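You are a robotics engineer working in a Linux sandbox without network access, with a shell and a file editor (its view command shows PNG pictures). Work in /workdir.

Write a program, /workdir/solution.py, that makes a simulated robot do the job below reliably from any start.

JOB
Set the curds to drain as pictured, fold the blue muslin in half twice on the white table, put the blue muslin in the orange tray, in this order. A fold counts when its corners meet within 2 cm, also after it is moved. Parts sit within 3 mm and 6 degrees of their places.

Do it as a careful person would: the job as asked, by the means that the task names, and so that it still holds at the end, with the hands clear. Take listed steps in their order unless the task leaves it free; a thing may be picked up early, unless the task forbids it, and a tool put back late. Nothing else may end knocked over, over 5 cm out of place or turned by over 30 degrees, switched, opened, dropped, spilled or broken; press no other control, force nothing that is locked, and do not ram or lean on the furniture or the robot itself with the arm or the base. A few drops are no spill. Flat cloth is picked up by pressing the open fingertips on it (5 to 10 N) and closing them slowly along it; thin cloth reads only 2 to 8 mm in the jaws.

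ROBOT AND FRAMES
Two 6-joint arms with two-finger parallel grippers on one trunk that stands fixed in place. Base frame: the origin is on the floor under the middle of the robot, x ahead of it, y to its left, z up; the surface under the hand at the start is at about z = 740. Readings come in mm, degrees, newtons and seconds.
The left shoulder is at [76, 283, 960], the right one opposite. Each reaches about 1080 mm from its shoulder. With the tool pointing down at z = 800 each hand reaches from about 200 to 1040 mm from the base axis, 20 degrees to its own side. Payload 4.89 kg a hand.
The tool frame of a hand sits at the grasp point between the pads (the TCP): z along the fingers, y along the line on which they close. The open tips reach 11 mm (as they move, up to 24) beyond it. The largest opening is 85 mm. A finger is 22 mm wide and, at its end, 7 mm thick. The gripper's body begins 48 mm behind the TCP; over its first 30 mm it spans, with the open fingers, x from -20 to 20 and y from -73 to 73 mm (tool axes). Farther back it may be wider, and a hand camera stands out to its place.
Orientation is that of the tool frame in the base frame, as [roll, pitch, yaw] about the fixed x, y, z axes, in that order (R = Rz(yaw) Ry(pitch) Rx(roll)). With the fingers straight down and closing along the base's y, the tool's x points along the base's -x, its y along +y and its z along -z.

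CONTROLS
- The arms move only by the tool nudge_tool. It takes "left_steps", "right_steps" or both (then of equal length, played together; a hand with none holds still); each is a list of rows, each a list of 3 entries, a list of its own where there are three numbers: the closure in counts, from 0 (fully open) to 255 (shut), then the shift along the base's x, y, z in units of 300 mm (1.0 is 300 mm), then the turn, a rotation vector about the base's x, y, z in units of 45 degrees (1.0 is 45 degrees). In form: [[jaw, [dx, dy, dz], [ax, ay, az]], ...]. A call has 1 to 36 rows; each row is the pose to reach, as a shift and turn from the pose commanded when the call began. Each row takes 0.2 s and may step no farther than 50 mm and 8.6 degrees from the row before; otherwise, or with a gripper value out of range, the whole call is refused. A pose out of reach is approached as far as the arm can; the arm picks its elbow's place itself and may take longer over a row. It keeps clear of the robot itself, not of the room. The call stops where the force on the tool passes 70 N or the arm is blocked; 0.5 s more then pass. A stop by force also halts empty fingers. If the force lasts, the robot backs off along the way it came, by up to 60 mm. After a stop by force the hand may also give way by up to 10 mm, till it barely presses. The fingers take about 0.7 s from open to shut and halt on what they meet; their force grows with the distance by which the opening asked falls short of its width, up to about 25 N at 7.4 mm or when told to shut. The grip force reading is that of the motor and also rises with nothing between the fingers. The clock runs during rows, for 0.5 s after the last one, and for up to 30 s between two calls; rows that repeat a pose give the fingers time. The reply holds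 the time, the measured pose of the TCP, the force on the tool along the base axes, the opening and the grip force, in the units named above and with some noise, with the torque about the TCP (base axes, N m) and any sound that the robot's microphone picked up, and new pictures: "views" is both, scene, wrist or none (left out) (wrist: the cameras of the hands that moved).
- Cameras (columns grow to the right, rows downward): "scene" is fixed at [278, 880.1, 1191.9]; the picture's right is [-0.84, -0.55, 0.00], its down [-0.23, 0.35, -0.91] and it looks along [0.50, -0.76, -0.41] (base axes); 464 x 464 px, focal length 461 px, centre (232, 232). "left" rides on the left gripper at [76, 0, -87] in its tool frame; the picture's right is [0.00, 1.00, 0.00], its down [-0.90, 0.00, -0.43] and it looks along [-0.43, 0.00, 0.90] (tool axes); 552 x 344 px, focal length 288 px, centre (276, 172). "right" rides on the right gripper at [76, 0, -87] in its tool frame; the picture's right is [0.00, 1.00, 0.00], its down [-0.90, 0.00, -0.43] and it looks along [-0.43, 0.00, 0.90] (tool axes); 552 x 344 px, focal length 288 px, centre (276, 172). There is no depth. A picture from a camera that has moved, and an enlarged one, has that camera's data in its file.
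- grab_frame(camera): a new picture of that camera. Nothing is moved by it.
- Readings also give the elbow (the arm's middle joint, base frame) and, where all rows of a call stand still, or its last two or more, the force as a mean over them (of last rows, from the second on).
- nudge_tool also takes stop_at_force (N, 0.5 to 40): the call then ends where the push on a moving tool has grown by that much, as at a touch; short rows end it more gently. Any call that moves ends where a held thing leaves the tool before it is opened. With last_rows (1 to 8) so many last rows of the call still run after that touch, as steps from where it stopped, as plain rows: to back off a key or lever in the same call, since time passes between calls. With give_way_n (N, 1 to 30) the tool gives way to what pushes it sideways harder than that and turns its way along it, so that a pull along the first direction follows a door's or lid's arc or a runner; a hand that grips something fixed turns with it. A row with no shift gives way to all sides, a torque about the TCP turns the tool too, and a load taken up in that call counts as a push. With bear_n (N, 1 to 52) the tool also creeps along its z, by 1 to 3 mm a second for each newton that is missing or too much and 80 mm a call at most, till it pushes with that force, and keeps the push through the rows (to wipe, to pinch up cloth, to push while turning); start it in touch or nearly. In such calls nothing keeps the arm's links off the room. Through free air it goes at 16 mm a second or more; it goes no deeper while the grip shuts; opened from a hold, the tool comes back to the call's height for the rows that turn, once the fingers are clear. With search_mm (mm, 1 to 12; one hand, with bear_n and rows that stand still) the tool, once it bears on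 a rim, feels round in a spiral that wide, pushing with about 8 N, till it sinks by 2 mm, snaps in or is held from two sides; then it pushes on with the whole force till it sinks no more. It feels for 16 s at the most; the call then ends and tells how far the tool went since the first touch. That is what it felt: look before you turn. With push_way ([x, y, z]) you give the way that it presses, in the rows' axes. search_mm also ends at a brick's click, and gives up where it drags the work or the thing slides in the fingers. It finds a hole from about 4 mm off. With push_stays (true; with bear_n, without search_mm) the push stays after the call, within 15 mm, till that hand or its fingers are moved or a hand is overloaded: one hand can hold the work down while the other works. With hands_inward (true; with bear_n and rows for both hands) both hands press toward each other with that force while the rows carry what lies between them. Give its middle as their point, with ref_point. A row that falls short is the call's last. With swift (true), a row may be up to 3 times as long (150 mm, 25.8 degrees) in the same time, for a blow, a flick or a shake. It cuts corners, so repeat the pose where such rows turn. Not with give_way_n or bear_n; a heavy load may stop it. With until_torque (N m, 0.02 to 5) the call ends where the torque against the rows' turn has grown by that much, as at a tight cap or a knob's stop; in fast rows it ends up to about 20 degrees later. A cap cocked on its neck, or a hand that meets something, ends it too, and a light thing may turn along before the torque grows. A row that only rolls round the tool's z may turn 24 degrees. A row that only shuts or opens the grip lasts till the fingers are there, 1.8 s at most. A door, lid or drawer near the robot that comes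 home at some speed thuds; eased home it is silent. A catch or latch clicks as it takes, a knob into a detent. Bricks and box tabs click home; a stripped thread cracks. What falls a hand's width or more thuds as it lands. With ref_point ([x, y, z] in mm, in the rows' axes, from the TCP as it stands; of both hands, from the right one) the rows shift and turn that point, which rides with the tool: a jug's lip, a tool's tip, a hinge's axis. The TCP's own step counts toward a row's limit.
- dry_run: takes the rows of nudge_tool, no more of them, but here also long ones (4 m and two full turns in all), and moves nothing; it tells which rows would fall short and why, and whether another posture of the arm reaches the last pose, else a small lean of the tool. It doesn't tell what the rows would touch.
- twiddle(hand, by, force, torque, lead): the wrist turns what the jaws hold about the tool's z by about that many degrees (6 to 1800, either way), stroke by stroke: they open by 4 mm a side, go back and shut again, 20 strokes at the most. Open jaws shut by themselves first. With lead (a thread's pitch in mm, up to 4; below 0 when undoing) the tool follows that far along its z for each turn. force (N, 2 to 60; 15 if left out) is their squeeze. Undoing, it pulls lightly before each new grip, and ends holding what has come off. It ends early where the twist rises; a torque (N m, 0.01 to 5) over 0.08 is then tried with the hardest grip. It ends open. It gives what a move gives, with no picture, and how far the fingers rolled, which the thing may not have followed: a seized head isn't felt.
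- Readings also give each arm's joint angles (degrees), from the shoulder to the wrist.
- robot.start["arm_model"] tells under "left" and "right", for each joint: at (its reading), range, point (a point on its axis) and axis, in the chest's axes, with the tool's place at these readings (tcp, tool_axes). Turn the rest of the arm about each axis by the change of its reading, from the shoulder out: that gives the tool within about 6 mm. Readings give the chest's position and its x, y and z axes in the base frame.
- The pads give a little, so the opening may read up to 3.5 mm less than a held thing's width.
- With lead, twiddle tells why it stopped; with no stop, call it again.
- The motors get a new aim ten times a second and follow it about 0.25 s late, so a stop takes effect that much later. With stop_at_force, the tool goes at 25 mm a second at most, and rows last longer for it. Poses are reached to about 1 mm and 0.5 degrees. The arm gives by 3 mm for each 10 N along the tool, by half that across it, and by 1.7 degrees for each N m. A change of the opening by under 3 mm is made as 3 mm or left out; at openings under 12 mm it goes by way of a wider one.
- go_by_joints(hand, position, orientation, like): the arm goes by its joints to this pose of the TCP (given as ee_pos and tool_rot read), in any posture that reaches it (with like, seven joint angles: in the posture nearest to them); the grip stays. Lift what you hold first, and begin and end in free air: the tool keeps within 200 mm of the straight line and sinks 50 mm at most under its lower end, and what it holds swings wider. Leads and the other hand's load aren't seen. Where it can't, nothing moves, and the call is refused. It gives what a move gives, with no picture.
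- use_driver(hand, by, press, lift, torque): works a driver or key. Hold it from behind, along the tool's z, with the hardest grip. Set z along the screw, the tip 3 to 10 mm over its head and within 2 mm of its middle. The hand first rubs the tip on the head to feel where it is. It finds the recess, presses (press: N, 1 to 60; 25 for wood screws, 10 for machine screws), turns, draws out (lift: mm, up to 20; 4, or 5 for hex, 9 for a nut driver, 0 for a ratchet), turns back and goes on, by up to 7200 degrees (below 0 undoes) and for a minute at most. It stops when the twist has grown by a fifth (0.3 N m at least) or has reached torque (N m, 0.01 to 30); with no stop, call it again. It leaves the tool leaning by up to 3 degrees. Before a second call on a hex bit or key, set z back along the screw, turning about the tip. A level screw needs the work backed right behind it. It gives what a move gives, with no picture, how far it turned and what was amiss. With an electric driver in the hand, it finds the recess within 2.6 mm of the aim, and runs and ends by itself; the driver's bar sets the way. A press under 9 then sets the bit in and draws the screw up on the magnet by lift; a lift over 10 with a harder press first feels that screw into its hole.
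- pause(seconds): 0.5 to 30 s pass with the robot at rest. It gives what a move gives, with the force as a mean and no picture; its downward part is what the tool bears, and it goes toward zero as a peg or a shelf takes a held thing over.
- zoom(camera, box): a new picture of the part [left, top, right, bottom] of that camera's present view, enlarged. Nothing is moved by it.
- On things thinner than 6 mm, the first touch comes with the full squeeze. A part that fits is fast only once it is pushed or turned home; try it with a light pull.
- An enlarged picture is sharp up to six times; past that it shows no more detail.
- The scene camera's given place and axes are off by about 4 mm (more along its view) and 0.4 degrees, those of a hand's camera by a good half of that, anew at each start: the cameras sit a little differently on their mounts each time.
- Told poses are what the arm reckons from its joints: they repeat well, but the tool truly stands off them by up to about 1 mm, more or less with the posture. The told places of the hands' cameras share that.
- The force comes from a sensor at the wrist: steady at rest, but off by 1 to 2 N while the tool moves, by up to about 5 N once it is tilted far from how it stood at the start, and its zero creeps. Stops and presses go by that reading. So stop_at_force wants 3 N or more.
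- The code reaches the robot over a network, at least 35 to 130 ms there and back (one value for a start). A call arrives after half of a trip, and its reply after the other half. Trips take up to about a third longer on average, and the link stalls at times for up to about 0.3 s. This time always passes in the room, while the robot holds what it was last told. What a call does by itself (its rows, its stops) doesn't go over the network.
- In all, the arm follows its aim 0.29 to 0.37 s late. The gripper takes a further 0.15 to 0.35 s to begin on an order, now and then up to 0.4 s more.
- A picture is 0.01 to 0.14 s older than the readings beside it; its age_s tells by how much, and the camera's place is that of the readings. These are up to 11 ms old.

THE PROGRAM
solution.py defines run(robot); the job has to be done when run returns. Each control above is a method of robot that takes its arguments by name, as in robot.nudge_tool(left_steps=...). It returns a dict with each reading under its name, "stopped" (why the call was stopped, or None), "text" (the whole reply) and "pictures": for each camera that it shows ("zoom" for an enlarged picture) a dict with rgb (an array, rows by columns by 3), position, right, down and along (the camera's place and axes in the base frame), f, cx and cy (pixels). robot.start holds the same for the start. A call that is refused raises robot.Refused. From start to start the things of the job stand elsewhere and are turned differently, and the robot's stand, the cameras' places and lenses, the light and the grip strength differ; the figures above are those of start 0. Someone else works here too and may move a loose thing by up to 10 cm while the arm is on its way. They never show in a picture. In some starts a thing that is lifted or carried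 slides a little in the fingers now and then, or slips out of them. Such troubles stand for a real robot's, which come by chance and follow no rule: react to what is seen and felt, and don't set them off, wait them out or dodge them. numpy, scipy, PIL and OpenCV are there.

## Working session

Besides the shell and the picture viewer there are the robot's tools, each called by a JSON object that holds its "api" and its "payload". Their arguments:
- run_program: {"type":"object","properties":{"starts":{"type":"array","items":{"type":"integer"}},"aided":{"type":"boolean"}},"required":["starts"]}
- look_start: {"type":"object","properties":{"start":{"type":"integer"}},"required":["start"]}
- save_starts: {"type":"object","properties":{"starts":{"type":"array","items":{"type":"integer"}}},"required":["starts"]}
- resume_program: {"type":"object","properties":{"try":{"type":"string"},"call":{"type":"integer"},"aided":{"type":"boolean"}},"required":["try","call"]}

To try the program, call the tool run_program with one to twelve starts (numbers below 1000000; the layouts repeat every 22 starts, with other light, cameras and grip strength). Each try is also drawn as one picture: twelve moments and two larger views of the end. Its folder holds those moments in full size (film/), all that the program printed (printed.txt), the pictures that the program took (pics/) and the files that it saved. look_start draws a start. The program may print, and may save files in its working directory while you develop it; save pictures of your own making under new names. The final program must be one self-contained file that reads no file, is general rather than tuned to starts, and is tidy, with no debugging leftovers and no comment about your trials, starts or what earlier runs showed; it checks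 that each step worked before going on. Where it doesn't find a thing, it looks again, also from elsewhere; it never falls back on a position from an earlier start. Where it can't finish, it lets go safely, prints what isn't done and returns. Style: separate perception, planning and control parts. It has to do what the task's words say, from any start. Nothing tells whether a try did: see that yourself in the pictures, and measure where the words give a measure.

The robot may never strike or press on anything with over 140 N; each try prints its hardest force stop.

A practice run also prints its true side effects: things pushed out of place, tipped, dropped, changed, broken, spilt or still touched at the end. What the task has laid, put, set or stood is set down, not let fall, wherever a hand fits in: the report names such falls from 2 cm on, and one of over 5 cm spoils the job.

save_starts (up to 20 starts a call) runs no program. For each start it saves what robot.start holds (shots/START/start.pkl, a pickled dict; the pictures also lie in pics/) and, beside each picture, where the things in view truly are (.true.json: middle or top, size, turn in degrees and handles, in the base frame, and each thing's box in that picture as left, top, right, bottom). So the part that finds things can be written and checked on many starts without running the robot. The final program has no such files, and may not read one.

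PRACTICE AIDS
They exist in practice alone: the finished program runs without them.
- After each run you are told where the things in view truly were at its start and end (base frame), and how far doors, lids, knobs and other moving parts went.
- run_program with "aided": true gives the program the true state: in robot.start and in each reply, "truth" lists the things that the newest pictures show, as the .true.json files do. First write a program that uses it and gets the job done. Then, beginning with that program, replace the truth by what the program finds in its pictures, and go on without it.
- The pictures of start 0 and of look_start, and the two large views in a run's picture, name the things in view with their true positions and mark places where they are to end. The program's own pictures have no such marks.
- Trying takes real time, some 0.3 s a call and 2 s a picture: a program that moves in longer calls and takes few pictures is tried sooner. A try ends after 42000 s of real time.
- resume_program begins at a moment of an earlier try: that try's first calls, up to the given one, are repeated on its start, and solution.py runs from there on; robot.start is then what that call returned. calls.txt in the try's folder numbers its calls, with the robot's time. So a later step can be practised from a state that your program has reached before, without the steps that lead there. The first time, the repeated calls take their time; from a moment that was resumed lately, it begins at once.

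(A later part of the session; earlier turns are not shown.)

```bash
cd /workdir; cat dev/src/c_held* dev/src/c_map* dev/src/d_plan*
```

```text
def arc(radius, height, first, last, along=0.0):
    """Points of a level circle and their tangents; 0 degrees is the side that faces the hand's camera."""
    angles = np.radians(np.linspace(first, last, max(6, round(radius * abs(last - first) / 130))))
    spokes = np.stack([np.cos(angles), np.sin(angles), 0 * angles], 1)
    return np.hstack([spokes * radius + vec(along, 0, height), np.cross(Z, spokes)])


def line(start, end, count):
    return np.hstack([np.linspace(start, end, count), np.tile(unit(np.subtract(end, start)), (count, 1))])


def held_edges(kind):
    """The edges of a part that the hand's camera sees while it is held, with x toward the camera."""
    if kind == "follower":
        edges = [arc(25, 0, -75, 75), arc(25, 5, 75, 135), arc(25, 5, -135, -75), arc(6.5, 58.5, 120, 240)]
    elif kind == "weight":
        edges = [arc(21, 20, -170, 180), arc(21, 0, -70, 70), arc(8.25, 20, -170, 180), arc(7.25, 19, -170, 180)]
    elif kind == "bar":
        edges = [line((100, y, 12), (-50, y, 12), 24) for y in (-15, 15)]
        edges += [arc(7.5, 12, first, first + 170, along) for along in (0, PITCH) for first in (0, 180)]
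    else:
        edges = [arc(29, 60, 85, 275), arc(26, 58.5, -60, 60), arc(26, 44, 130, 230), arc(29, 0, -60, 60)]
        edges += [line((11, y, 3), (11, y, 27), 10) for y in (-26.8, 26.8)]
    return np.vstack(edges)


def measure_held(view, kind, foot, frame):
    """How a held part sits in the fingers, and how well that fits the picture (1 at best).
    If it sat as meant, it would stand at `foot`, with the rows of `frame` as its axes.
    The result is its shift away from the camera, its shift up, and its tilt about the closing axis."""
    pads = KINDS[kind].pads * Z
    edges = held_edges(kind)
    unhidden = (np.abs(edges[:, 1]) < view.opening / 2 + 1.5) | view.shows(view.project(foot + edges[:, :3] @ frame))
    edges = edges[unhidden]
    image = np.log(view.rgb + 25) if kind != "follower" else np.dstack([view.mask("dark")] * 2) * 0.5
    size = vec(*view.rgb.shape[1::-1])

    def slopes(blur):
        smooth = cv2.GaussianBlur(image, (0, 0), blur)
        du, dv = (cv2.Sobel(smooth, -1, *order) * blur for order in ((1, 0), (0, 1)))
        return [(a * b).mean(2) for a, b in ((du, du), (du, dv), (dv, dv))]

    def scores(seats, tensor):
        tilts = Rotation.from_rotvec(-seats[:, 2:] * Y, degrees=True).as_matrix().transpose(0, 2, 1)
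        points = foot + ((edges[:, :3] - pads) @ tilts + pads + (seats[:, 1:2] * Z - seats[:, :1] * X)[:, None]) @ frame
        pixels = view.project(points)
        run = view.project(points + edges[:, 3:] @ tilts @ frame) - pixels
        tu, tv = np.moveaxis(run / np.linalg.norm(run, axis=-1, keepdims=True), -1, 0)
        uu, uv, vv = (view.sample(part, pixels) for part in tensor)
        across = np.maximum(uu * tv * tv - 2 * uv * tu * tv + vv * tu * tu, 0)
        strength = np.maximum(np.sqrt(across) - 2 * np.sqrt(np.maximum(uu + vv - across, 0)), 0)
        inside = np.all((pixels > 1) & (pixels < size - 1), axis=-1)
        match = (inside * strength / (strength + 0.35)).sum(1) / np.maximum(inside.sum(1), 0.85 * len(edges))
        return match - np.abs(seats) @ vec(0.008, 0.003, 0.008)

    def grid(*ticks):
        return np.stack(np.meshgrid(*ticks), -1).reshape(-1, 3)

    seats = grid(np.arange(-12, 12.1, 1.5), np.arange(-21, 4.6, 1.5), np.arange(-18, 18.1, 3))
    seats = seats[np.argsort(-scores(seats, slopes(2.2)))[:12]]
    fine = slopes(1.0)
    for step in (0.75, 0.4, 0.2):
        near = np.arange(-2, 3) * step
        seats = np.unique((seats[:, None] + grid(near, near, 2 * near)).reshape(-1, 3).round(3), axis=0)
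        score = scores(seats, fine)
        seats = seats[np.argsort(-score)[:12]]
    return seats[0], score.max()


def shows_in_place(view, part):
    """Whether the view shows the part sitting at its place in the press."""
    foot, spokes = part.foot, circle(24)
    far = spokes[spokes @ unit(level(foot - view.origin, 0)) > 0.3]
    along = toward(part.direction)
    if part.kind == "follower":
        marks = [("dark", foot + far * 19 + 5 * Z, True), ("dark", foot + spokes * 2.5 + 59 * Z, True)]
    elif part.kind == "weight":
        marks = [("pale", foot + spokes * 16 + 20 * Z, True), ("shade", foot + spokes * 2.5 + 28 * Z, True)]
    elif part.kind == "bar":
        strip = np.array([along * x + np.cross(Z, along) * y for x in (-65, -45, -25, 45, 65) for y in (-11, 11)])
        stems = np.array([along * PITCH * k + Z * z for k in (-1, 0, 1) for z in (25, 32, 39)])
        marks = [("wood", foot + strip + 12 * Z, True), ("shade", foot + stems, True)]
    else:
        colour = KINDS[part.kind].outline.colour
        marks = [(colour, foot + spokes * 27 + 60 * Z, True), (colour, foot + far * 32.5 + 60 * Z, False)]
    for colour, points, wanted in marks:
        pixels = view.project(points)
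        pixels = pixels[view.shows(pixels)]
        if len(pixels) < 3 or np.mean((view.sample(view.mask(colour), pixels) > 0.5) == wanted) < 0.7:
            return False
    return True


def from_above(views, image_of, middle, reach):
    """The places of a level square in steps of a millimetre, and what each view shows there (NaN if nothing)."""
    ticks = np.arange(-reach, reach + 1.0)
    places = middle + ticks[:, None, None] * X + ticks[:, None] * Y
    layers = []
    for view in views:
        pixels = view.project(places)
        layers.append(np.where(view.shows(pixels), view.sample(image_of(view), pixels), np.nan))
    return places, np.array(layers)


def find_patch(views, colour, middle, reach):
    """The outline of the largest patch of a colour on the level of `middle` (None if there is none),
    and whether all of it is in sight."""
    places, layers = from_above(views, lambda view: view.mask(colour), middle, reach)
    seen = np.isfinite(layers).sum(0)
    patch = (np.nansum(layers, axis=0) > 0.5 * seen).astype(np.uint8)
    patch = cv2.morphologyEx(patch, cv2.MORPH_OPEN, np.ones((3, 3)))
    contours = cv2.findContours(patch, cv2.RETR_EXTERNAL, cv2.CHAIN_APPROX_NONE)[0]
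    if not contours or max(map(cv2.contourArea, contours)) < 2000:
        return None, False
    columns, rows = max(contours, key=cv2.contourArea)[:, 0].T
    return places[rows, columns], ndimage.binary_erosion(seen > 0, iterations=3)[rows, columns].all()


def box_of(outline):
    """The smallest rectangle around an outline, with a yaw of at most 45 degrees."""
    centre, size, angle = cv2.minAreaRect(outline[:, :2].astype(np.float32))
    quarters = round(angle / 90)
    return Box(vec(*centre, outline[0, 2]), vec(*size)[::-1 if quarters % 2 else 1], angle - 90 * quarters)


def corners_of(outline, yaw=0.0):
    """The corners of a four-sided outline: near left, near right, far right, far left."""
    corners = []
    for diagonal in (135, 225, 315, 45):
        extent = outline @ toward(yaw + diagonal)
        corners.append(outline[extent > extent.max() - 1.0].mean(0))
    return np.array(corners)


def find_table_edge(views, beside):
    """The table's edge between the robot and a place on the table, or None."""
    places, layers = from_above(views, lambda view: view.rgb.mean(2) / view.rgb.max(), level(beside, TABLE) - 160 * X, 160)
    steps = ndimage.gaussian_filter(layers, (0, 1.5, 3.0), order=(0, 1, 0))
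    steps = np.abs(np.nan_to_num(steps))
    points = np.vstack([places[step.argmax(0), np.arange(step.shape[1])][step.max(0) > 0.02] for step in steps])
    best = np.zeros(0, bool)
    for first, second in itertools.combinations(points[::max(1, len(points) // 25)], 2):
        if apart(first, second) > 50:
            on_line = np.abs((points - first) @ np.cross(unit(second - first), Z)) < 1.5
            best = on_line if on_line.sum() > best.sum() else best
    if best.sum() < 120:
        return None
    slope, offset = np.polyfit(points[best, 1], points[best, 0], 1)
    return Edge(vec(offset, 0, TABLE), -math.degrees(math.atan(slope)))


def find_tray(view, middle, reach):
    """The tray's rim, or None. Part of it may be out of sight or behind the muslin."""
    places, layers = from_above([view], lambda view: (2 * view.mask("orange") - 1) * (1 - view.mask("blue")),
                                level(middle, TABLE + TRAY_HEIGHT), reach)
    places, orange = places[::2, ::2], np.nan_to_num(layers[0, ::2, ::2])
    ticks = np.arange(-176, 177, 2.0)
    offsets = ticks[:, None, None] * X + ticks[:, None] * Y
    fits = []
    for yaw in np.arange(-45, 45, 2.0):
        inward = TRAY_SIDE / 2 - np.abs(offsets @ turn(Z, yaw)).max(-1)
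        rim = np.sign(inward) * (np.abs(inward) < 14)
        match = cv2.filter2D(orange, -1, rim / np.abs(rim).sum(), borderType=cv2.BORDER_CONSTANT)
        best = np.unravel_index(match.argmax(), match.shape)
        fits.append((match[best], yaw, best))
    match, yaw, best = max(fits)
    print("TRAY", round(match, 2), places[best], yaw)  #D
    return Box(places[best], vec(TRAY_SIDE, TRAY_SIDE), yaw) if match > 0.3 else None


def shows_tray(view, tray):
    """Whether the rim, as far as it is in sight, still runs where it did."""
    spokes = circle(48) / np.abs(circle(48)).max(1, keepdims=True) @ turn(Z, tray.yaw).T
    pixels = view.project([tray.centre + spokes * (TRAY_SIDE / 2 + gap) for gap in (-14, 14)])
    inside, outside = view.sample(view.mask("orange"), pixels)
    seen = np.all(view.shows(pixels) & (view.sample(view.mask("blue"), pixels) < 0.5), axis=0)
    print("RIM", seen.sum(), (inside - outside)[seen].sum())  #D
    return (inside - outside)[seen].sum() >= 0.45 * seen.sum()


# ------------------------------------------------------------------ planning

# A pose of the TCP, with the opening to reach there (None keeps the opening).
Pose = namedtuple("Pose", "position rotation opening", defaults=(None,))
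Post = namedtuple("Post", "place radius top")
Grasp = namedtuple("Grasp", "pick_yaw place_yaw lean")
SIDE = {"left": 1, "right": -1}
HOVER = 125.0
FINGER_GAP = 6.0
CLAMP_LEAN = 60.0
SHUT_TIPS = 24.0
# A part is carried less high over the table than over other things: having slid, it still clears them.
OVER_TABLE, OVER_THINGS = 10.0, 16.0
# The second fold: share of the way, rise as a share of the way, and roll of the right hand.
FOLD_ARC = ((0.01, 0.1, 42), (0.07, 0.23, 54), (0.22, 0.35, 24), (0.48, 0.37, -6), (0.69, 0.27, -35),
            (0.86, 0.135, -65), (0.955, 0.045, -84), (1, 0, -90))
# For that fold: where the corner is clamped and the edge is pinched, and the ways of the two hands' fingertips.
Flip = namedtuple("Flip", "corner spot corner_way crease_way")
EDGE_OPENING, EDGE_GAP = 40.0, 7.0


def tool(yaw=0.0, lean=0.0):
    """Fingers down, leaning by `lean` toward the heading `yaw`; the camera is on the other side."""
    return turn(Z, yaw) @ turn(Y, -lean) @ np.diag([-1.0, 1.0, -1.0])


def tip_length(opening):
    """How far the fingertips reach beyond the TCP."""
    return math.sqrt(57.15 ** 2 - (opening / 2 - 4.8) ** 2) - 32.0


def spare_reach(hand, position, rotation):
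    """By how much the arm could stretch farther than this pose needs."""
    wrist = position - 242.1 * rotation[:, 2] - vec(60, 420 * SIDE[hand], 960)
    swing = math.atan2(wrist[1], wrist[0]) + SIDE[hand] * math.asin(min(1.0, 134 / math.hypot(*wrist[:2])))
    normal = vec(-math.sin(swing), math.cos(swing), 0)
    forearm_end = wrist - 100 * unit(np.cross(rotation[:, 2], normal))
    return 817 - np.linalg.norm(forearm_end - normal * (forearm_end @ normal))


def yaw_of(rotation):
    return heading(-rotation[:, 0])


def upright(yaw):
    """The axes, as rows, of a part that stands upright under a hand with this yaw."""
    return turn(Z, yaw + 180).T


class Hold(namedtuple("Hold", "foot frame")):
    """A part's foot and axes in the frame of the tool that holds it."""

    @classmethod
    def meant(cls, kind, lean):
        spec, rotation = KINDS[kind], tool(0, lean)
        rise = spec.pads - spec.tips - 11 * math.sin(math.radians(lean))
        depth = tip_length(spec.width) - rise / math.cos(math.radians(lean))
        return cls(depth * Z - spec.pads * Z @ rotation, upright(0) @ rotation)

    def slid(self, kind, seat):
        """This hold after the part has moved in the fingers as `measure_held` tells it."""
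        pads, tilt = KINDS[kind].pads * Z, turn(Y, -seat[2]).T
        return Hold(self.foot + (pads - pads @ tilt + seat[1] * Z - seat[0] * X) @ self.frame, tilt @ self.frame)

    def pose_for(self, foot, yaw, opening=None):
        """The pose of the hand in which the part stands upright at `foot`."""
        rotation = upright(yaw).T @ self.frame
        return Pose(foot - rotation @ self.foot, rotation, opening)

    def part_at(self, pose):
        return pose.position + pose.rotation @ self.foot, self.frame @ pose.rotation.T


def posts_of(part):
    """A part as upright cylinders that the hand must keep clear of."""
    foot = part.foot
    if part.kind == "bar":
        return [Post(foot + toward(part.direction) * along, 18.0, foot[2] + 12) for along in np.linspace(-94, 94, 13)]
    if part.kind == "follower":
        return [Post(foot, 25.0, foot[2] + 5), Post(foot, 12.0, foot[2] + 20), Post(foot, 7.0, foot[2] + 60)]
    spec = KINDS[part.kind]
    return [Post(foot, spec.width / 2, foot[2] + (20 if part.kind == "weight" else 60))]


def hand_points(opening):
    """Points on the outside of the fingers, the knuckles and the camera, in the tool's frame."""
    tip, half = tip_length(opening), opening / 2
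    points = [(x, side * y, z) for x in (-11, 0, 11) for side in (-1, 1)
              for y, z in ((half, tip), (half + 8, tip), (half + 18, tip - 30), (min(half + 38, 75), tip - 45))]
    return np.array(points + [(x, y, -78) for x in (55, 77, 99) for y in (-22, 0, 22)], float)


def gaps_to(points, posts):
    """For each point and post the gap as seen from above, and the point's height over the post's top."""
    places, radii, tops = (np.array(column) for column in zip(*posts))
    return np.linalg.norm(points[..., None, :2] - places[:, :2], axis=-1) - radii, points[..., 2:] - tops


def clearance(pose, opening, posts):
    """The least gap between the posts and a hand that is lowered into the pose."""
    return np.maximum(*gaps_to(pose.position + hand_points(opening) @ pose.rotation.T, posts)).min()


def choose_grasp(part, goal, posts):
    """The hand's yaw for picking and placing and its lean, the same for both, so that the part stays upright."""
    spec = KINDS[part.kind]

    def best_yaw(thing, hold, rise, opening):
        yaws = np.arange(-90, 91, 10.0)
        if part.kind == "bar":
            yaws = [yaw for yaw in thing.direction + 180 * np.arange(-2, 3) if abs(yaw) < 125]
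        costs = [(math.inf, 0.0)]
        for yaw in yaws:
            pose = hold.pose_for(thing.foot, yaw)
            if spare_reach("left", pose.position + rise * Z, pose.rotation) > 6:
                costs.append((12 * max(0.0, 8 - clearance(pose, opening, posts)) + 0.1 * abs(yaw), yaw))
        return min(costs)

    options = []
    for lean in np.arange(0, 37, 3.0):
        hold = Hold.meant(part.kind, lean)
        pick = best_yaw(part, hold, HOVER, spec.width + 2 * FINGER_GAP)
        place = best_yaw(goal, hold, 75.0, spec.width + 8)
        options.append((pick[0] + place[0] + 0.6 * lean, Grasp(pick[1], place[1], lean)))
    total, grasp = min(options)
    if total == math.inf:
        raise Trouble(f"the {part.kind} is out of reach")
    return grasp


def carry_way(kind, hold, start, end, yaws, posts):
    """Poses that carry a part from over `start` to over `end`: low, and around other things rather than over them."""
    spec = KINDS[kind]
    body = np.vstack([circle(12) * (25.0 if kind == "follower" else spec.width / 2), 0 * Z])
    if kind == "bar":
        body = np.array([(x, y, 0) for x in np.linspace(-106, 106, 11) for y in (-15, 15)])
    hand = (hand_points(spec.width) - hold.foot) @ hold.frame.T
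    shares = np.linspace(0, 1, 25)
    headings = yaws[0] + (yaws[1] - yaws[0]) * shares
    frames = np.array([upright(yaw) for yaw in headings])

    def lowest(track, points):
        gap, over = gaps_to((track * vec(1, 1, 0))[:, None] + points @ frames, posts)
        return np.where(gap < 7, OVER_THINGS - over, 0).max(axis=(1, 2))

    tracks = []
    for bow in itertools.product(np.linspace(-120, 120, 7), repeat=2):
        bend = (start + end) / 2 + vec(*bow, 0) * 1.5
        track = np.outer((1 - shares) ** 2, start) + np.outer(2 * shares * (1 - shares), bend) + np.outer(shares ** 2, end)
        strides = np.linalg.norm(np.gradient(track[:, :2], axis=0), axis=1)
        astray = max(0.0, track[:, 0].max() - max(start[0], end[0]), min(start[0], end[0]) - track[:, 0].min())
        under = np.maximum(lowest(track, body) - TABLE, 0)
        tracks.append((strides @ (1 + 6 * (under > 0) + under / 10) + 20 * astray, track, np.cumsum(strides)))
    _, track, distance = min(tracks, key=lambda option: option[0])
    need = np.maximum(lowest(track, np.vstack([body, hand])), TABLE + OVER_TABLE + 3 * shares)
    need[0], need[-1] = max(need[0], start[2] + OVER_TABLE), max(need[-1], end[2])
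    heights = (need - 2 * np.maximum(np.abs(distance[:, None] - distance) - 14, 0)).max(1)
    heights = np.minimum(np.maximum.accumulate(heights), np.maximum.accumulate(heights[::-1])[::-1])
    return [hold.pose_for(level(point, z), yaw) for point, z, yaw in zip(track, heights, headings)]
```

```bash
cd /workdir; cat dev/src/e_control* dev/src/f_press* dev/src/y_run*
```

```text
# ------------------------------------------------------------------- control

PINCH_FORCE = 7.0
PARKED = {"left": Pose(vec(600, 250, 1000), tool(), 85.0), "right": Pose(vec(620, -480, 1000), tool(), 85.0)}


def counts(opening):
    return float(np.clip((85.1 - opening) * 3.0, 0, 255))


class Hands:
    """Moves the two hands through poses and takes pictures with their cameras."""

    def __init__(self, robot):
        self.robot = robot
        self.state = robot.start
        self.asked = {hand: self.opening(hand) for hand in SIDE}
        self.mount = {hand: np.zeros(7) for hand in SIDE}

    def pose(self, hand):
        rotation = Rotation.from_euler("xyz", self.state[hand + "_tool_rot"], degrees=True).as_matrix()
        return Pose(np.array(self.state[hand + "_ee_pos"], float), rotation)

    def opening(self, hand):
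        return self.state[hand + "_grip_width"]

    def fill_in(self, ways, step):
        """Cuts the hands' ways into rows that are short enough and take the same time for both hands."""
        rows = {hand: [self.pose(hand)._replace(opening=self.asked[hand])] for hand in ways}
        for targets in zip(*ways.values()):
            legs = [(rows[hand][-1], target) for hand, target in zip(ways, targets)]
            turns = [Rotation.from_matrix(b.rotation @ a.rotation.T).as_rotvec(degrees=True) for a, b in legs]
            count = max([1] + [math.ceil(np.linalg.norm(b.position - a.position) / step - 0.05) for a, b in legs]
                        + [math.ceil(np.linalg.norm(spin) / 8) for spin in turns])
            for hand, (a, b), spin in zip(ways, legs, turns):
                opening = a.opening if b.opening is None else b.opening
                rows[hand] += [Pose(a.position + (b.position - a.position) * k, turn(spin, k) @ a.rotation,
                                    a.opening + (opening - a.opening) * k) for k in np.arange(1, count + 1) / count]
        return {hand: poses[1:] for hand, poses in rows.items()}

    def send(self, rows, **options):
        steps = {}
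        for hand, poses in rows.items():
            now = self.pose(hand)
            steps[hand + "_steps"] = [
                [round(counts(pose.opening)), ((pose.position - now.position) / 300).tolist(),
                 (Rotation.from_matrix(pose.rotation @ now.rotation.T).as_rotvec(degrees=True) / 45).tolist()]
                for pose in poses]
            self.asked[hand] = poses[-1].opening
        try:
            self.state = self.robot.nudge_tool(**steps, **options)
        except self.robot.Refused as refusal:
            return f"a move was refused: {refusal}"
        return self.state["stopped"]

    def attempt(self, ways, step=45.0, hold=0, **options):
        """Runs the hands through their ways. Returns why they were stopped, or None."""
        rows = {hand: poses + poses[-1:] * hold for hand, poses in self.fill_in(ways, step).items()}
        total = len(next(iter(rows.values())))
        size = math.ceil(total / math.ceil(total / 36))
        for first in range(0, total, size):
            part = {hand: poses[first:first + size] for hand, poses in rows.items()}
            stopped = self.send(part, **options)
            if stopped:
                return stopped
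            for hand, poses in part.items():
                if np.linalg.norm(self.pose(hand).position - poses[-1].position) > 20 and "bear_n" not in options:
                    return f"the {hand} hand fell short"
        return None

    def move(self, ways, step=45.0, hold=0):
        """Runs the hands through their ways, which have to be free."""
        stopped = self.attempt(ways, step, hold)
        if stopped:
            raise Mishap(stopped)

    def travel(self, hand, target, safe=920.0):
        """Takes an empty hand to a pose, over everything that stands on the table."""
        here = self.pose(hand)
        low, high = (level(pose.position, max(pose.position[2], safe)) for pose in (here, target))
        halfway = tool((yaw_of(here.rotation) + yaw_of(target.rotation)) / 2)
        way = [here._replace(position=low)] if here.position[2] < safe - 5 else []
        if abs(yaw_of(here.rotation) - yaw_of(target.rotation)) > 120:
            way.append(Pose((low + high) / 2 - 40 * X, halfway))
        if target.position[2] < safe - 5:
            way.append(target._replace(position=high))
        self.move({hand: way + [target]}, hold=1)

    def set_opening(self, hand, opening):
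        return self.attempt({hand: [self.pose(hand)._replace(opening=opening)]}, hold=1)

    def shut(self, hand, **options):
        """Shuts the fingers; cloth that gives way between them can end that early."""
        for _ in range(3):
            if not self.attempt({hand: [self.pose(hand)._replace(opening=0.0)]}, hold=2, **options):
                return

    def pinch(self, drifts):
        """Presses the open fingertips on cloth and closes them slowly, while each hand shifts by its drift."""
        self.attempt({hand: [self.pose(hand)] for hand in drifts}, hold=4, bear_n=PINCH_FORCE)
        count = round(max(map(self.opening, drifts)) / 3.4)
        ways = {}
        for hand, drift in drifts.items():
            here = self.pose(hand)
            openings = self.opening(hand) * (1 - np.arange(1, count + 2) / count)
            ways[hand] = [Pose(here.position + drift * min(1.0, k / count), here.rotation, max(0.0, opening))
                          for k, opening in enumerate(openings)]
        if self.attempt(ways, bear_n=PINCH_FORCE):
            for hand in drifts:
                self.shut(hand, bear_n=PINCH_FORCE)

    def shift(self, hand, by, step=45.0):
        pose = self.pose(hand)
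        self.move({hand: [Pose(pose.position + by, pose.rotation)]}, step)

    def stand_clear(self):
        """Sets down what is still held, opens the fingers and draws both hands back and up."""
        closed = {hand: self.pose(hand) for hand in SIDE if self.opening(hand) < 12}
        if closed:
            drop = max(0.0, min(pose.position[2] for pose in closed.values()) - TABLE - 60)
            self.attempt({hand: [Pose(pose.position - drop * Z, pose.rotation)] for hand, pose in closed.items()},
                         5.0, stop_at_force=8)
        for hand in SIDE:
            if self.pose(hand).position[2] < 950 or hand in closed:
                self.set_opening(hand, min(85.0, self.opening(hand) + 20))
                here = self.pose(hand)
                self.attempt({hand: [Pose(here.position - 50 * here.rotation[:, 2], here.rotation)]}, 25.0)
                place = self.pose(hand).position
                self.attempt({hand: [Pose(level(place, max(place[2], 960)), tool(yaw_of(here.rotation)))]}, 25.0)

    def look(self, hand):
        picture = self.robot.grab_frame(camera=hand)["pictures"][hand]
        return View(picture, self.opening(hand), self.mount[hand])

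    def enlarge(self, hand, view, points):
        """An enlarged picture of the part of the present view that holds the points."""
        size = vec(*view.rgb.shape[1::-1])
        pixels = view.project(points)
        half = size / 2 * np.clip(((np.ptp(pixels, axis=0) + 16) / size).max(), 1 / 6, 1)
        middle = np.clip((pixels.min(0) + pixels.max(0)) / 2, half, size - half)
        box = [int(value) for value in (*(middle - half), *(middle + half))]
        picture = self.robot.zoom(camera=hand, box=box)["pictures"]["zoom"]
        return View(picture, self.opening(hand), self.mount[hand])


# ------------------------------------------------------- the job: curd press

def hull(shape, foot):
    rim = foot + circle(8) * (shape.radius + 5)
    return np.vstack([rim + shape.low * Z, rim + shape.high * Z])


class Press:
    """Builds the curd press with the left hand: moulds, followers, bar, weights."""

    VIEWPOINTS = ((vec(780, 400, 1035), -90), (vec(780, 230, 1035), -90), (vec(780, 250, 1035), 90))
    OTHER_VIEWPOINTS = ((vec(780, 60, 1035), 90), (vec(660, 250, 1035), 0), (vec(780, 100, 1035), -90))
    AREA = (vec(830, 250, TABLE), 290.0)

    def __init__(self, hands):
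        self.hands = hands
        self.rings = {}
        self.loose = []
        self.placed = []

    def view_from(self, position, rotation):
        self.hands.travel("left", Pose(position, rotation, 85.0), 895.0)
        return self.hands.look("left")

    def survey(self, viewpoints):
        return [self.view_from(position, tool(yaw)) for position, yaw in viewpoints]

    def close_up(self, view, shape, foot):
        """An enlarged view of a shape and the exact place of its foot (None if it does not fit)."""
        close = self.hands.enlarge("left", view, hull(shape, foot))
        return close, refine_round(close, shape, foot)

    def locate_rings(self, views):
        """Finds the plate's rings and, by seeing them from three sides, the camera's true place."""
        more = (self.view_from(position, tool(yaw)) for position, yaw in self.OTHER_VIEWPOINTS)
        rough = next(filter(None, (find_plate(view, *self.AREA) for view in itertools.chain(views, more))), None)
        if not rough:
            raise Trouble("the plate with the rings was not found")
        middle = np.mean(list(rough.values()), axis=0)
        sightings = []
        for yaw, back, z in ((90, -15, 900), (0, 45, 930), (-90, -15, 900)):
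            view = self.view_from(level(middle - toward(yaw) * back, z), tool(yaw))
            for colour in COLOURS:
                for foot, _ in find_round([view], RING[colour], rough[colour], 12, 1.5, 0.3)[:1]:
                    close, foot = self.close_up(view, RING[colour], foot)
                    if foot is not None:
                        sightings.append((close, colour, foot))
        self.hands.mount["left"], self.rings = calibrate(sightings)

    def take_stock(self, views):
        for view in views:
            view.remount(self.hands.mount["left"])
        self.loose = [part for kind in KINDS for part in find_parts(views, kind, *self.AREA)
                      if all(apart(part.foot, other.foot) > 45 for other in self.placed)]

    def goals(self):
        """Every part's place, in the order of the leaflet."""
        row = sorted(self.rings.values(), key=lambda ring: -ring[0])
        places = [(colour + " mould", self.rings[colour]) for colour in COLOURS]
        places += [("follower", ring) for ring in row] + [("bar", row[1])] + [("weight", ring) for ring in row]
        return [Part(kind, level(ring, KINDS[kind].seat), heading(row[0] - row[2])) for kind, ring in places]

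    def posts(self, but):
        rings = sorted(self.rings.values(), key=lambda ring: ring[0])
        plate = [Post(ring, 34.0, TABLE + 20) for ring in rings]
        plate += [Post(place, 44.0, TABLE + 8) for place in np.linspace(rings[0], rings[2], 9)]
        return plate + [post for part in self.loose + self.placed if part is not but for post in posts_of(part)]

    def sharpen(self, view, part):
        """The part with its exact place, or None."""
        if part.kind != "bar":
            foot = self.close_up(view, KINDS[part.kind].outline, part.foot)[1]
            return None if foot is None else part._replace(foot=foot)
        holes = [self.close_up(view, BAR_HOLE, part.foot + toward(part.direction) * PITCH * k)[1] for k in (-1, 0, 1)]
        if any(hole is None for hole in holes):
            return None
        return Part("bar", holes[1], heading(holes[2] - holes[0]))

    def sight(self, goal):
        """Goes over the loose part that is nearest to the goal and measures it from there."""
        stock = [part for part in self.loose if part.kind == goal.kind]
        if not stock:
            raise Mishap(f"no {goal.kind} is in sight")
        known = min(stock, key=lambda part: apart(part.foot, goal.foot))
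        grasp = choose_grasp(known, goal, self.posts(known))
        rise = HOVER + (35 if goal.kind == "bar" else 0)
        view = self.view_from(*Hold.meant(goal.kind, grasp.lean).pose_for(known.foot + rise * Z, grasp.pick_yaw)[:2])
        seen = [part for part in find_parts([view], goal.kind, known.foot, 20, 1.5) if apart(part.foot, known.foot) < 12]
        part = self.sharpen(view, seen[0]) if seen else None
        if part is None:
            raise Mishap(f"the {goal.kind} is not where it was")
        self.loose = [part if other is known else other for other in self.loose]
        return part, choose_grasp(part, goal, self.posts(part)) if goal.kind == "bar" else grasp

    def holds(self, kind):
        return abs(self.hands.opening("left") - KINDS[kind].width + 0.5) < 3.5

    def seat_in_hand(self, kind, meant):
        """How the part sits in the fingers, as `measure_held` tells it."""
        if not self.holds(kind):
            raise Mishap(f"the {kind} is not in the fingers")
        view = self.hands.look("left")
        foot, frame = meant.part_at(self.hands.pose("left"))
        if kind != "bar":
            view = self.hands.enlarge("left", view, foot + held_edges(kind)[:, :3] * 1.25 @ frame - 10 * frame[2])
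        seat, match = measure_held(view, kind, foot, frame)
        KEEP("held " + kind, view, self.hands, foot, frame); print("HELD", kind, seat, round(match, 2))  #D
        return seat if match > 0.25 else None

    def take(self, part, grasp):
        """Grips the part where it stands. Returns what the camera reads for a part that sits as meant."""
        hands, spec, meant = self.hands, KINDS[part.kind], Hold.meant(part.kind, grasp.lean)
        pick = meant.pose_for(part.foot, grasp.pick_yaw, spec.width + 2 * FINGER_GAP)
        hands.move({"left": [pick._replace(position=pick.position + rise * Z) for rise in (70, 35)]})
        if hands.attempt({"left": [pick]}, 5.0, stop_at_force=6) and hands.pose("left").position[2] > pick.position[2] + 4:
            raise Mishap(f"the fingers met something on their way to the {part.kind}")
        hands.set_opening("left", spec.width - 10)
        seat = self.seat_in_hand(part.kind, meant)
        return seat if seat is not None and np.all(np.abs(seat) < vec(3, 4.5, 3)) else np.zeros(3)

    def lower(self, hold, foot, yaw):
        """Lowers the held part till it rests. Returns how high its foot then is over `foot`."""
        self.hands.attempt({"left": [hold.pose_for(foot - 14 * Z, yaw)]}, 2.2, stop_at_force=8)
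        return hold.part_at(self.hands.pose("left"))[0][2] - foot[2]

    def insert(self, goal, grasp, zero):
        """Lowers the held part into its place; where it catches on the rim, feels round for the way in."""
        hands, kind, yaw = self.hands, goal.kind, grasp.place_yaw
        meant, entry = Hold.meant(kind, grasp.lean), KINDS[kind].entry
        hold = meant
        for attempt in range(3):
            seat = self.seat_in_hand(kind, meant)
            if seat is not None:
                seat = seat - zero
                hold = meant.slid(kind, seat * (np.abs(seat) > (vec(1.5, 0, 3) if attempt == 0 else vec(0, 0, 2))))
            hands.move({"left": [hold.pose_for(level(goal.foot, entry + 7), yaw)]}, 20.0, hold=1)
            height = self.lower(hold, goal.foot, yaw)
            print("DEPTH", kind, round(height, 1))  #D
            if height > 4.5 and attempt > 0 and self.holds(kind):
                hands.attempt({"left": [hands.pose("left")]}, hold=2, bear_n=9, search_mm=5, push_way=[0, 0, -1])
                height = self.lower(hold, level(hold.part_at(hands.pose("left"))[0], goal.foot[2]), yaw)
                print("DEPTH2", kind, round(height, 1))  #D
            if not self.holds(kind):
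                raise Mishap(f"the {kind} left the fingers")
            if abs(height) <= 4.5:
                return
            hands.shift("left", (entry + 14 - goal.foot[2] - height) * Z, 10.0)
        raise Mishap(f"the {kind} does not go into its place")

    def let_go(self, kind):
        hands = self.hands
        hands.set_opening("left", max(KINDS[kind].width, hands.opening("left")) + 8)
        here = hands.pose("left")
        clear = here.position + 60 * Z
        back = clear + 50 * Z - 25 * toward(yaw_of(here.rotation))
        hands.move({"left": [Pose(clear, here.rotation), Pose(back, here.rotation, 85.0)]}, 35.0, hold=1)

    def put_back(self, part, grasp):
        """Returns a held part to the spot that it was taken from."""
        hold = Hold.meant(part.kind, grasp.lean)
        foot, yaws = hold.part_at(self.hands.pose("left"))[0], (yaw_of(self.hands.pose("left").rotation), grasp.pick_yaw)
        self.hands.attempt({"left": carry_way(part.kind, hold, foot, part.foot + 22 * Z, yaws, self.posts(part))}, 30.0)
        self.lower(hold, part.foot, grasp.pick_yaw)

    def is_filled(self, goal):
        for yaw, lean in ((0, 12), (-45, 12)):
            view = self.view_from(*Hold.meant(goal.kind, lean).pose_for(goal.foot + 110 * Z - 25 * toward(yaw), yaw)[:2])
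            if shows_in_place(view, goal):
                return True
        return False

    def transfer(self, goal):
        """One try at bringing a part to its place."""
        part, grasp = self.sight(goal)
        print("PART", part, grasp)  #D
        try:
            zero = self.take(part, grasp)
            above = level(goal.foot, KINDS[goal.kind].entry + OVER_THINGS)
            way = carry_way(goal.kind, Hold.meant(goal.kind, grasp.lean), part.foot, above, grasp[:2], self.posts(part))
            self.hands.move({"left": way}, 30.0, hold=1)
            self.insert(goal, grasp, zero)
        except Mishap:
            if self.holds(goal.kind):
                self.put_back(part, grasp)
            raise
        finally:
            self.let_go(goal.kind)
        view = self.hands.look("left")
        KEEP("check " + goal.kind, view, self.hands, tuple(goal))  #D
        if not shows_in_place(view, goal):
            raise Mishap(f"the {goal.kind} does not show in its place")
        self.loose = [other for other in self.loose if other is not part]

    def fill(self, goal):
        for attempt in range(6):
            try:
                self.transfer(goal)
                self.placed.append(goal)
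                return
            except Mishap as mishap:
                print(f"Trying again: {mishap}")
            filled = self.is_filled(goal)
            if filled:
                self.placed.append(goal)
            self.take_stock(self.survey(self.VIEWPOINTS + (self.OTHER_VIEWPOINTS if attempt > 0 else ())))
            if filled:
                return
        raise Trouble(f"a {goal.kind} could not be put in its place")

    def build(self):
        views = self.survey(self.VIEWPOINTS)
        self.locate_rings(views)
        self.take_stock(views)
        print("RINGS", self.rings, self.hands.mount["left"], len(self.loose))  #D
        for goal in self.goals():
            self.fill(goal)


def run(robot):
    hands = Hands(robot)
    press, muslin = Press(hands), Muslin(hands)
    steps = [("setting the curds to drain", press.build),
             ("the muslin's first fold", lambda: muslin.fold_once(press.rings["green"] - 230 * Y)),
             ("the muslin's second fold", muslin.fold_again),
             ("putting the muslin in the tray", muslin.stow)]
    if MODE == "fold": del steps[3:]  #D
    if MODE in ("cloth", "fold"): steps[0] = ("", lambda: press.locate_rings(press.survey(press.VIEWPOINTS[1:2])))  #D
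    if MODE == "press": del steps[1:]  #D
    try:
        hands.travel("right", PARKED["right"])
        while steps:
            steps[0][1]()
            del steps[0]
        print("The job is done.")
    except Trouble as trouble:
        print(f"Not done: {', '.join(name for name, _ in steps)}; {trouble}.")
    finally:
        hands.stand_clear()
```

```bash
cd /workdir; cat dev/src/d_sheet* dev/src/g_muslin*
```

```text
def at_tips(hand, tips, rotation, opening=None):
    """The pose with the nearly shut fingertips at `tips`, leaning outward as far as the arm's reach needs."""
    sideways = np.cross(unit(level(tips - vec(60, 420 * SIDE[hand], 0), 0)), Z)
    for lean in range(45):
        leaning = turn(sideways, lean) @ rotation
        pose = Pose(tips - SHUT_TIPS * leaning[:, 2], leaning, opening)
        if spare_reach(hand, pose.position, leaning) > 10:
            break
    return pose


def clamp_tool(roll, lean=CLAMP_LEAN, bearing=0.0):
    """Fingers pointing onto the table from outside its edge; with a roll of 90 either way they close up and down."""
    return turn(Z, bearing) @ turn(Y, -lean) @ tool(roll)


def fold_arc(start, end):
    """The way of a corner that is folded over; it comes down early, so that the inner layer gets no slack."""
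    return [start + (end - start) * share + Z * rise * apart(start, end) for share, rise, _ in FOLD_ARC]


def midline(outline):
    """The ends of the line along which a flat cloth folds corner on corner, the left one first."""
    corners = corners_of(outline, box_of(outline).yaw)
    across = unit(unit(corners[3] - corners[1]) + unit(corners[0] - corners[2]))
    offsets = outline - corners.mean(0)
    along = offsets[np.abs(offsets @ np.cross(across, Z)) < 10] @ across
    return [corners.mean(0) + across * end for end in (along.max(), along.min())]


def near_corner(outline, side):
    """The corner that just encloses all layers at the near left (side 1) or near right (side -1) of a folded cloth."""
    near = outline[np.linalg.norm(outline - corners_of(outline)[0 if side > 0 else 1], axis=1) < 22]
    return vec(near[:, 0].min(), side * (side * near[:, 1]).max(), 0)


def crease_corner(outline, inset):
    """The point of a folded cloth's left edge that lies `inset` from its crease; all in the edge's frame."""
    from_left = outline[:, 1].max() - outline[:, 1]
    x = outline[(from_left > 20) & (from_left < 50), 0].max() - inset
    return vec(x, outline[np.abs(outline[:, 0] - x) < 10, 1].max(), 0)


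def plan_flip(outline):
    """How the left end of a folded cloth is laid on its right end; all in the edge's frame.

    The corner is raised first, so that the cloth's edge rides up between the fingers that pinch it by the crease.
    """
    near_left, near_right = near_corner(outline, 1), near_corner(outline, -1)

    def opposite(point):
        return vec(point[0] + near_right[0] - near_left[0], near_left[1] + near_right[1] - point[1], 0)

    corner, spot = vec(-3, near_left[1] - 16, 1), crease_corner(outline, 20)
    crease = spot - (EDGE_OPENING - EDGE_GAP) * Y
    corner_way = [corner + vec(16, -30, 62)] + fold_arc(corner, opposite(corner) + vec(2, -4, 16))[1:]
    return Flip(corner, spot, corner_way, fold_arc(crease - 7 * X, opposite(crease) + vec(-4, 3, 14)))


def laying_way(tray):
    """Poses that lay the folded cloth, hanging by its four corners, squarely into the tray, and poses that leave it.

    It is clamped askew to its diagonal and hangs so, which the course and the hand's yaw make up for.
    """
    diagonal = min(tray.yaw + 45 + 90 * np.arange(-3, 2), key=lambda course: abs(course + 116))
    end, course = level(tray.centre, TABLE) + 68 * toward(diagonal), diagonal - 14

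    def pose(run, rise, lean):
        return at_tips("right", end + toward(course) * run + rise * Z, turn(toward(course + 90), lean) @ tool(course + 78))

    laying = ((-190, 225, 0), (-180, 185, 2), (-114, 120, 11), (-43, 60, 22), (0, 10, 28))
    leaving = ((12, 24, 28), (36, 50, 28), (30, 120, 0))
    return [pose(*row) for row in laying], [pose(*row) for row in leaving]


def lies_within(outline, tray):
    return np.abs((outline - tray.centre) @ turn(Z, tray.yaw))[:, :2].max() < TRAY_SIDE / 2 + 8


# ----------------------------------------------------------- the job: muslin

class Muslin:
    """Folds the muslin twice, with its corners over the table's edge where they can be clamped, and stows it."""

    CLOTH_AREAS = (vec(830, -120, TABLE), vec(800, 20, TABLE), vec(760, -200, TABLE))
    TRAY_AREAS = (vec(860, -440, TABLE), vec(800, -300, TABLE), vec(760, -540, TABLE), vec(940, -400, TABLE))
    # The heading of the right hand's fingers when they clamp all four corners.
    BEARING = 25.0

    def __init__(self, hands):
        self.hands = hands
        self.edge = None
        self.side = None
        self.outline = None

    def from_edge(self, points):
        return (points - self.edge.origin) @ turn(Z, self.edge.yaw)

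    def in_base(self, point):
        return self.edge.origin + turn(Z, self.edge.yaw) @ point

    def pose(self, hand, tips, rotation, opening=None):
        """The pose for fingertips and an orientation that are given in the frame of the table's edge."""
        return at_tips(hand, self.in_base(tips), turn(Z, self.edge.yaw) @ rotation, opening)

    def view_from(self, hand, tips, yaw, opening=85.0):
        self.hands.travel(hand, at_tips(hand, tips, tool(yaw), opening), 880.0)
        return self.hands.look(hand)

    def holds(self, *hands):
        return all(0.9 < self.hands.opening(hand) < 12 for hand in hands)

    def find_flat(self):
        """The outline of the open cloth in the frame of the table's edge, which is measured with it."""
        areas = list(self.CLOTH_AREAS)
        for _ in range(5):
            area = areas.pop(0) if areas else area
            views = [self.view_from("left", area + offset, -90) for offset in (vec(-110, 100, 260), vec(-80, -40, 255))]
            outline, whole = find_patch(views, "blue", level(area, TABLE + 1), 330)
            for view in views: KEEP("flat", view, self.hands)  #D
            if outline is None:
                continue
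            self.edge = find_table_edge(views, vec(outline[:, 0].min(), area[1], TABLE))
            if whole and self.edge:
                return self.from_edge(outline) * vec(1, 1, 0)
            areas.insert(0, level(box_of(outline).centre, TABLE))
        raise Trouble("the muslin was not found")

    def find_folded(self, along):
        """The outline of the cloth at the table's edge, in the edge's frame."""
        for x, rise in ((25, 260), (25, 320), (-30, 320)):
            view = self.view_from("left", self.in_base(vec(x, along, rise)), self.edge.yaw)
            outline, whole = find_patch([view], "blue", self.in_base(vec(80, along, 3)), 330)
            KEEP("folded", view, self.hands)  #D
            if whole:
                return self.from_edge(outline) * vec(1, 1, 0)
        raise Trouble("the muslin is not where it was laid")

    def find_tray(self, areas):
        """Looks for the tray from its side, where the cloth that hangs from the right hand does not hide it."""
        areas, yaw = list(areas), self.BEARING - 90
        for _ in range(8):
            if not areas:
                break
            area = areas.pop(0)
            view = self.view_from("right", level(area, TABLE + 310) - 215 * X, yaw, None)
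            tray = find_tray(view, area, 280)
            KEEP("tray", view, self.hands)  #D
            if tray and apart(tray.centre, area) < 45:
                return tray
            if tray:
                areas.insert(0, tray.centre)
        raise Trouble("the tray was not found")

    def pinch_midline(self):
        """Pinches the open cloth at both ends of its middle line. Returns the two places in the edge's frame."""
        hands = self.hands
        for _ in range(3):
            hands.travel("right", PARKED["right"])
            left, right = midline(self.find_flat())
            self.side, across = apart(left, right), unit(left - right)
            spots = {"left": left - 6 * across, "right": right + 6 * across}
            print("FLAT", self.edge, spots)  #D

            def over(rise):
                return {hand: self.pose(hand, spot + rise * Z, tool(heading(across)), 35.0) for hand, spot in spots.items()}

            for hand, pose in over(150).items():
                hands.travel(hand, pose)
            hands.move({hand: [over(rise)[hand] for rise in (45, 12, 4)] for hand in spots}, hold=1)
            hands.pinch({hand: np.zeros(3) for hand in spots})
            if self.holds(*spots):
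                return spots
            print("Trying again: the muslin is not in both hands")
            hands.move({hand: [over(rise)[hand] for rise in (1, 20, 150)] for hand in spots}, 25.0)
        raise Trouble("the muslin could not be pinched up")

    def fold_once(self, limit):
        """Lifts the cloth by its middle line and draws it over the table's edge, its middle no farther left than `limit`."""
        hands = self.hands
        spots = self.pinch_midline()
        middle, span = (spots["left"] + spots["right"]) / 2, spots["left"] - spots["right"]
        half = np.linalg.norm(span) / 2 - 1
        along = min(middle[1], self.from_edge(limit)[1])
        end = self.side / 2 - 35

        def both(places, step, yaw=89.0, lean=0.0, opening=None, hold=0):
            hands.move({hand: [self.pose(hand, place + toward(yaw) * half * SIDE[hand], turn(Y, lean) @ tool(yaw), opening)
                               for place in places] for hand in SIDE}, step, hold)

        both([middle + 30 * Z, middle + 160 * Z], 18.0, heading(span), hold=2)
        NOTE("lift", hands)  #D
        both([vec(x, along, z) for x, z in ((-43, 160), (-43, 60), (-3, 40))], 25.0)
        both([vec(end - 40, along, 25), vec(end, along, 12)], 25.0, lean=30.0)
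        NOTE("lay", hands)  #D
        both([vec(end, along, 12)], 25.0, lean=30.0, opening=30.0, hold=1)
        both([vec(end + x, along, z) for x, z in ((8, 12), (45, 12), (50, 30), (20, 140))], 30.0)
        NOTE("fold1", hands)  #D
        hands.move({"left": [self.pose("left", vec(55, along + 170, 200), tool(40), 85.0)] * 2,
                    "right": [self.pose("right", vec(35, along - 220, 170), tool(90)),
                              self.pose("right", vec(-60, along - 140, 120), clamp_tool(90, 40), 40.0)]})
        self.outline = self.find_folded(along + 40)
        print("FOLD1", corners_of(self.outline)[:, :2].ravel(), box_of(self.outline))  #D
        if np.abs(box_of(self.outline).size - vec(self.side / 2, self.side) - 6).max() > 20:
            raise Trouble("the first fold came out askew")

    def clamp(self, tips, roll, bearing, opening):
        """Shuts the right hand on the corners that stand out over the table's edge."""
        rotation, inward = clamp_tool(roll, bearing=bearing), toward(bearing)
        for deeper in (0.0, 3.0):
            way = [self.pose("right", tips + inward * x + z * Z, rotation, opening) for x, z in ((-48, -2), (deeper, -1))]
            self.hands.move({"right": way}, 35.0, hold=1)
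            self.hands.move({"right": [self.pose("right", tips + inward * deeper, rotation)]})
            self.hands.shut("right")
            if self.holds("right"):
                return
            print("Trying again: the muslin's corners are not in the hand")
            self.hands.set_opening("right", opening)
        raise Trouble("the muslin's corners could not be clamped")

    def lift_end(self, spot, ways):
        """Pinches both layers at the raised left edge, the outer finger doing all the closing, and starts on the ways."""
        hands = self.hands
        for gap in (EDGE_GAP, EDGE_GAP - 3, EDGE_GAP + 3):
            hands.move({"right": ways["right"][:1]}, 25.0)
            above = spot + (gap - EDGE_OPENING / 2) * Y
            hands.move({"left": [self.pose("left", above + z * Z, tool(), EDGE_OPENING) for z in (130, 14, 4)]}, hold=1)
            hands.pinch({"left": -(EDGE_OPENING / 2 + 2) * toward(self.edge.yaw + 90)})
            NOTE("pinchB", hands)  #D
            if self.holds("left"):
                hands.attempt(ways, 22.0, hold=2)
            if self.holds("left"):
                return
            print("Trying again: the muslin's crease is not in the hand")
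            hands.set_opening("left", 30.0)
            hands.shift("left", 50 * Z)
        raise Trouble("the muslin's crease could not be pinched up")

    def lay_end(self, ways):
        """Follows the ways to their end. The corner alone draws the cloth on if the crease slips out."""
        hands = self.hands
        if hands.attempt(ways, 22.0, hold=1):
            if not self.holds("right"):
                raise Trouble("the muslin's corner left the fingers")
            print("LOST")  #D
            passed = sum(pose.position[1] > hands.pose("right").position[1] for pose in ways["right"][:-1])
            hands.move({hand: way[passed:] for hand, way in ways.items()}, 22.0, hold=1)

    def release_end(self, corner, crease):
        """Lets the crease go and strokes it flat, then draws the clamp off the corner."""
        hands, swept = self.hands, crease + vec(4, -34, 3)
        hands.set_opening("left", 18.0)
        hands.move({"left": [self.pose("left", tips, tool()) for tips in (swept, swept + 45 * Z)]}, 15.0)
        hands.move({"left": [self.pose("left", vec(70, corner[1] + 160, 190), tool(), 85.0)]}, 35.0)
        hands.set_opening("right", 16.0)
        NOTE("open", hands)  #D
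        hands.move({"right": [self.pose("right", corner + vec(x, 0, z), clamp_tool(-90), opening)
                              for x, z, opening in ((-15, -2, None), (-50, -4, None), (-58, -14, 45.0))]}, 25.0)

    def fold_again(self):
        """Takes the left end of the folded cloth in both hands and lays it on the right end."""
        hands, flip = self.hands, plan_flip(self.outline)
        left = [self.pose("left", tips, tool()) for tips in flip.crease_way]
        right = [self.pose("right", tips, clamp_tool(roll)) for tips, (_, _, roll) in zip(flip.corner_way, FOLD_ARC)]
        hands.move({"right": [self.pose("right", flip.corner + vec(-50, 0, 40), clamp_tool(90), 50.0)]}, 40.0)
        self.clamp(flip.corner, 90, 0, 50.0)
        NOTE("clampA", hands)  #D
        self.lift_end(flip.spot, {"left": left[:4], "right": right[:4]})
        self.lay_end({"left": left[4:], "right": right[4:]})
        NOTE("arc", hands)  #D
        self.release_end(flip.corner_way[-1], flip.crease_way[-1])
        self.outline = self.find_folded(flip.corner_way[-1][1] + 88)
        NOTE("fold2", hands)  #D
        print("FOLD2", corners_of(self.outline)[:, :2].ravel(), box_of(self.outline))  #D
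        if not self.is_quartered(self.outline):
            raise Trouble("the second fold came out askew")

    def is_quartered(self, outline):
        return np.abs(box_of(outline).size - self.side / 2 - 4).max() < 32

    def lift_by_corners(self):
        """Clamps the four corners of the folded cloth and lifts it till it hangs."""
        corner = vec(-3 - 11 * toward(self.BEARING)[1], near_corner(self.outline, -1)[1] + 22, 1)
        self.clamp(corner, -90, self.BEARING, 60.0)
        NOTE("clamp4", self.hands)  #D
        lift = ((0, 20, 51), (15, 80, 30), (50, 160, 12), (90, 225, 0))
        self.hands.move({"right": [self.pose("right", corner + toward(45) * run + rise * Z, clamp_tool(-90, lean, self.BEARING))
                                   for run, rise, lean in lift]}, 25.0)

    def stow(self):
        """Lays the folded cloth in the tray and looks whether it lies there, still folded."""
        hands, areas = self.hands, self.TRAY_AREAS
        hands.travel("left", PARKED["left"])
        self.lift_by_corners()
        for _ in range(3):
            tray = self.find_tray(areas)
            laying, leaving = laying_way(tray)
            hands.move({"right": laying[:1]}, 25.0, hold=2)
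            if shows_tray(hands.look("right"), tray):
                break
            areas = (tray.centre,) + self.TRAY_AREAS
        NOTE("hang", hands)  #D
        if not self.holds("right"):
            raise Trouble("the muslin left the fingers")
        hands.move({"right": laying[1:]}, 22.0)
        NOTE("laid", hands)  #D
        hands.set_opening("right", 14.0)
        NOTE("gape", hands)  #D
        hands.move({"right": leaving}, 30.0)
        view = self.view_from("right", level(tray.centre - 70 * X, TABLE + 270), 0)
        KEEP("end", view, hands)  #D
        NOTE("end", hands)  #D
        outline, whole = find_patch([view], "blue", level(tray.centre, TABLE + TRAY_FLOOR + 4), 200)
        print("END", whole and (box_of(outline), lies_within(outline, find_tray(view, tray.centre, 200) or tray)))  #D
        if not whole or not lies_within(outline, find_tray(view, tray.centre, 200) or tray):
            raise Trouble("the muslin does not lie wholly in the tray")
        if not self.is_quartered(outline):
            raise Trouble("the muslin came open in the tray")
```

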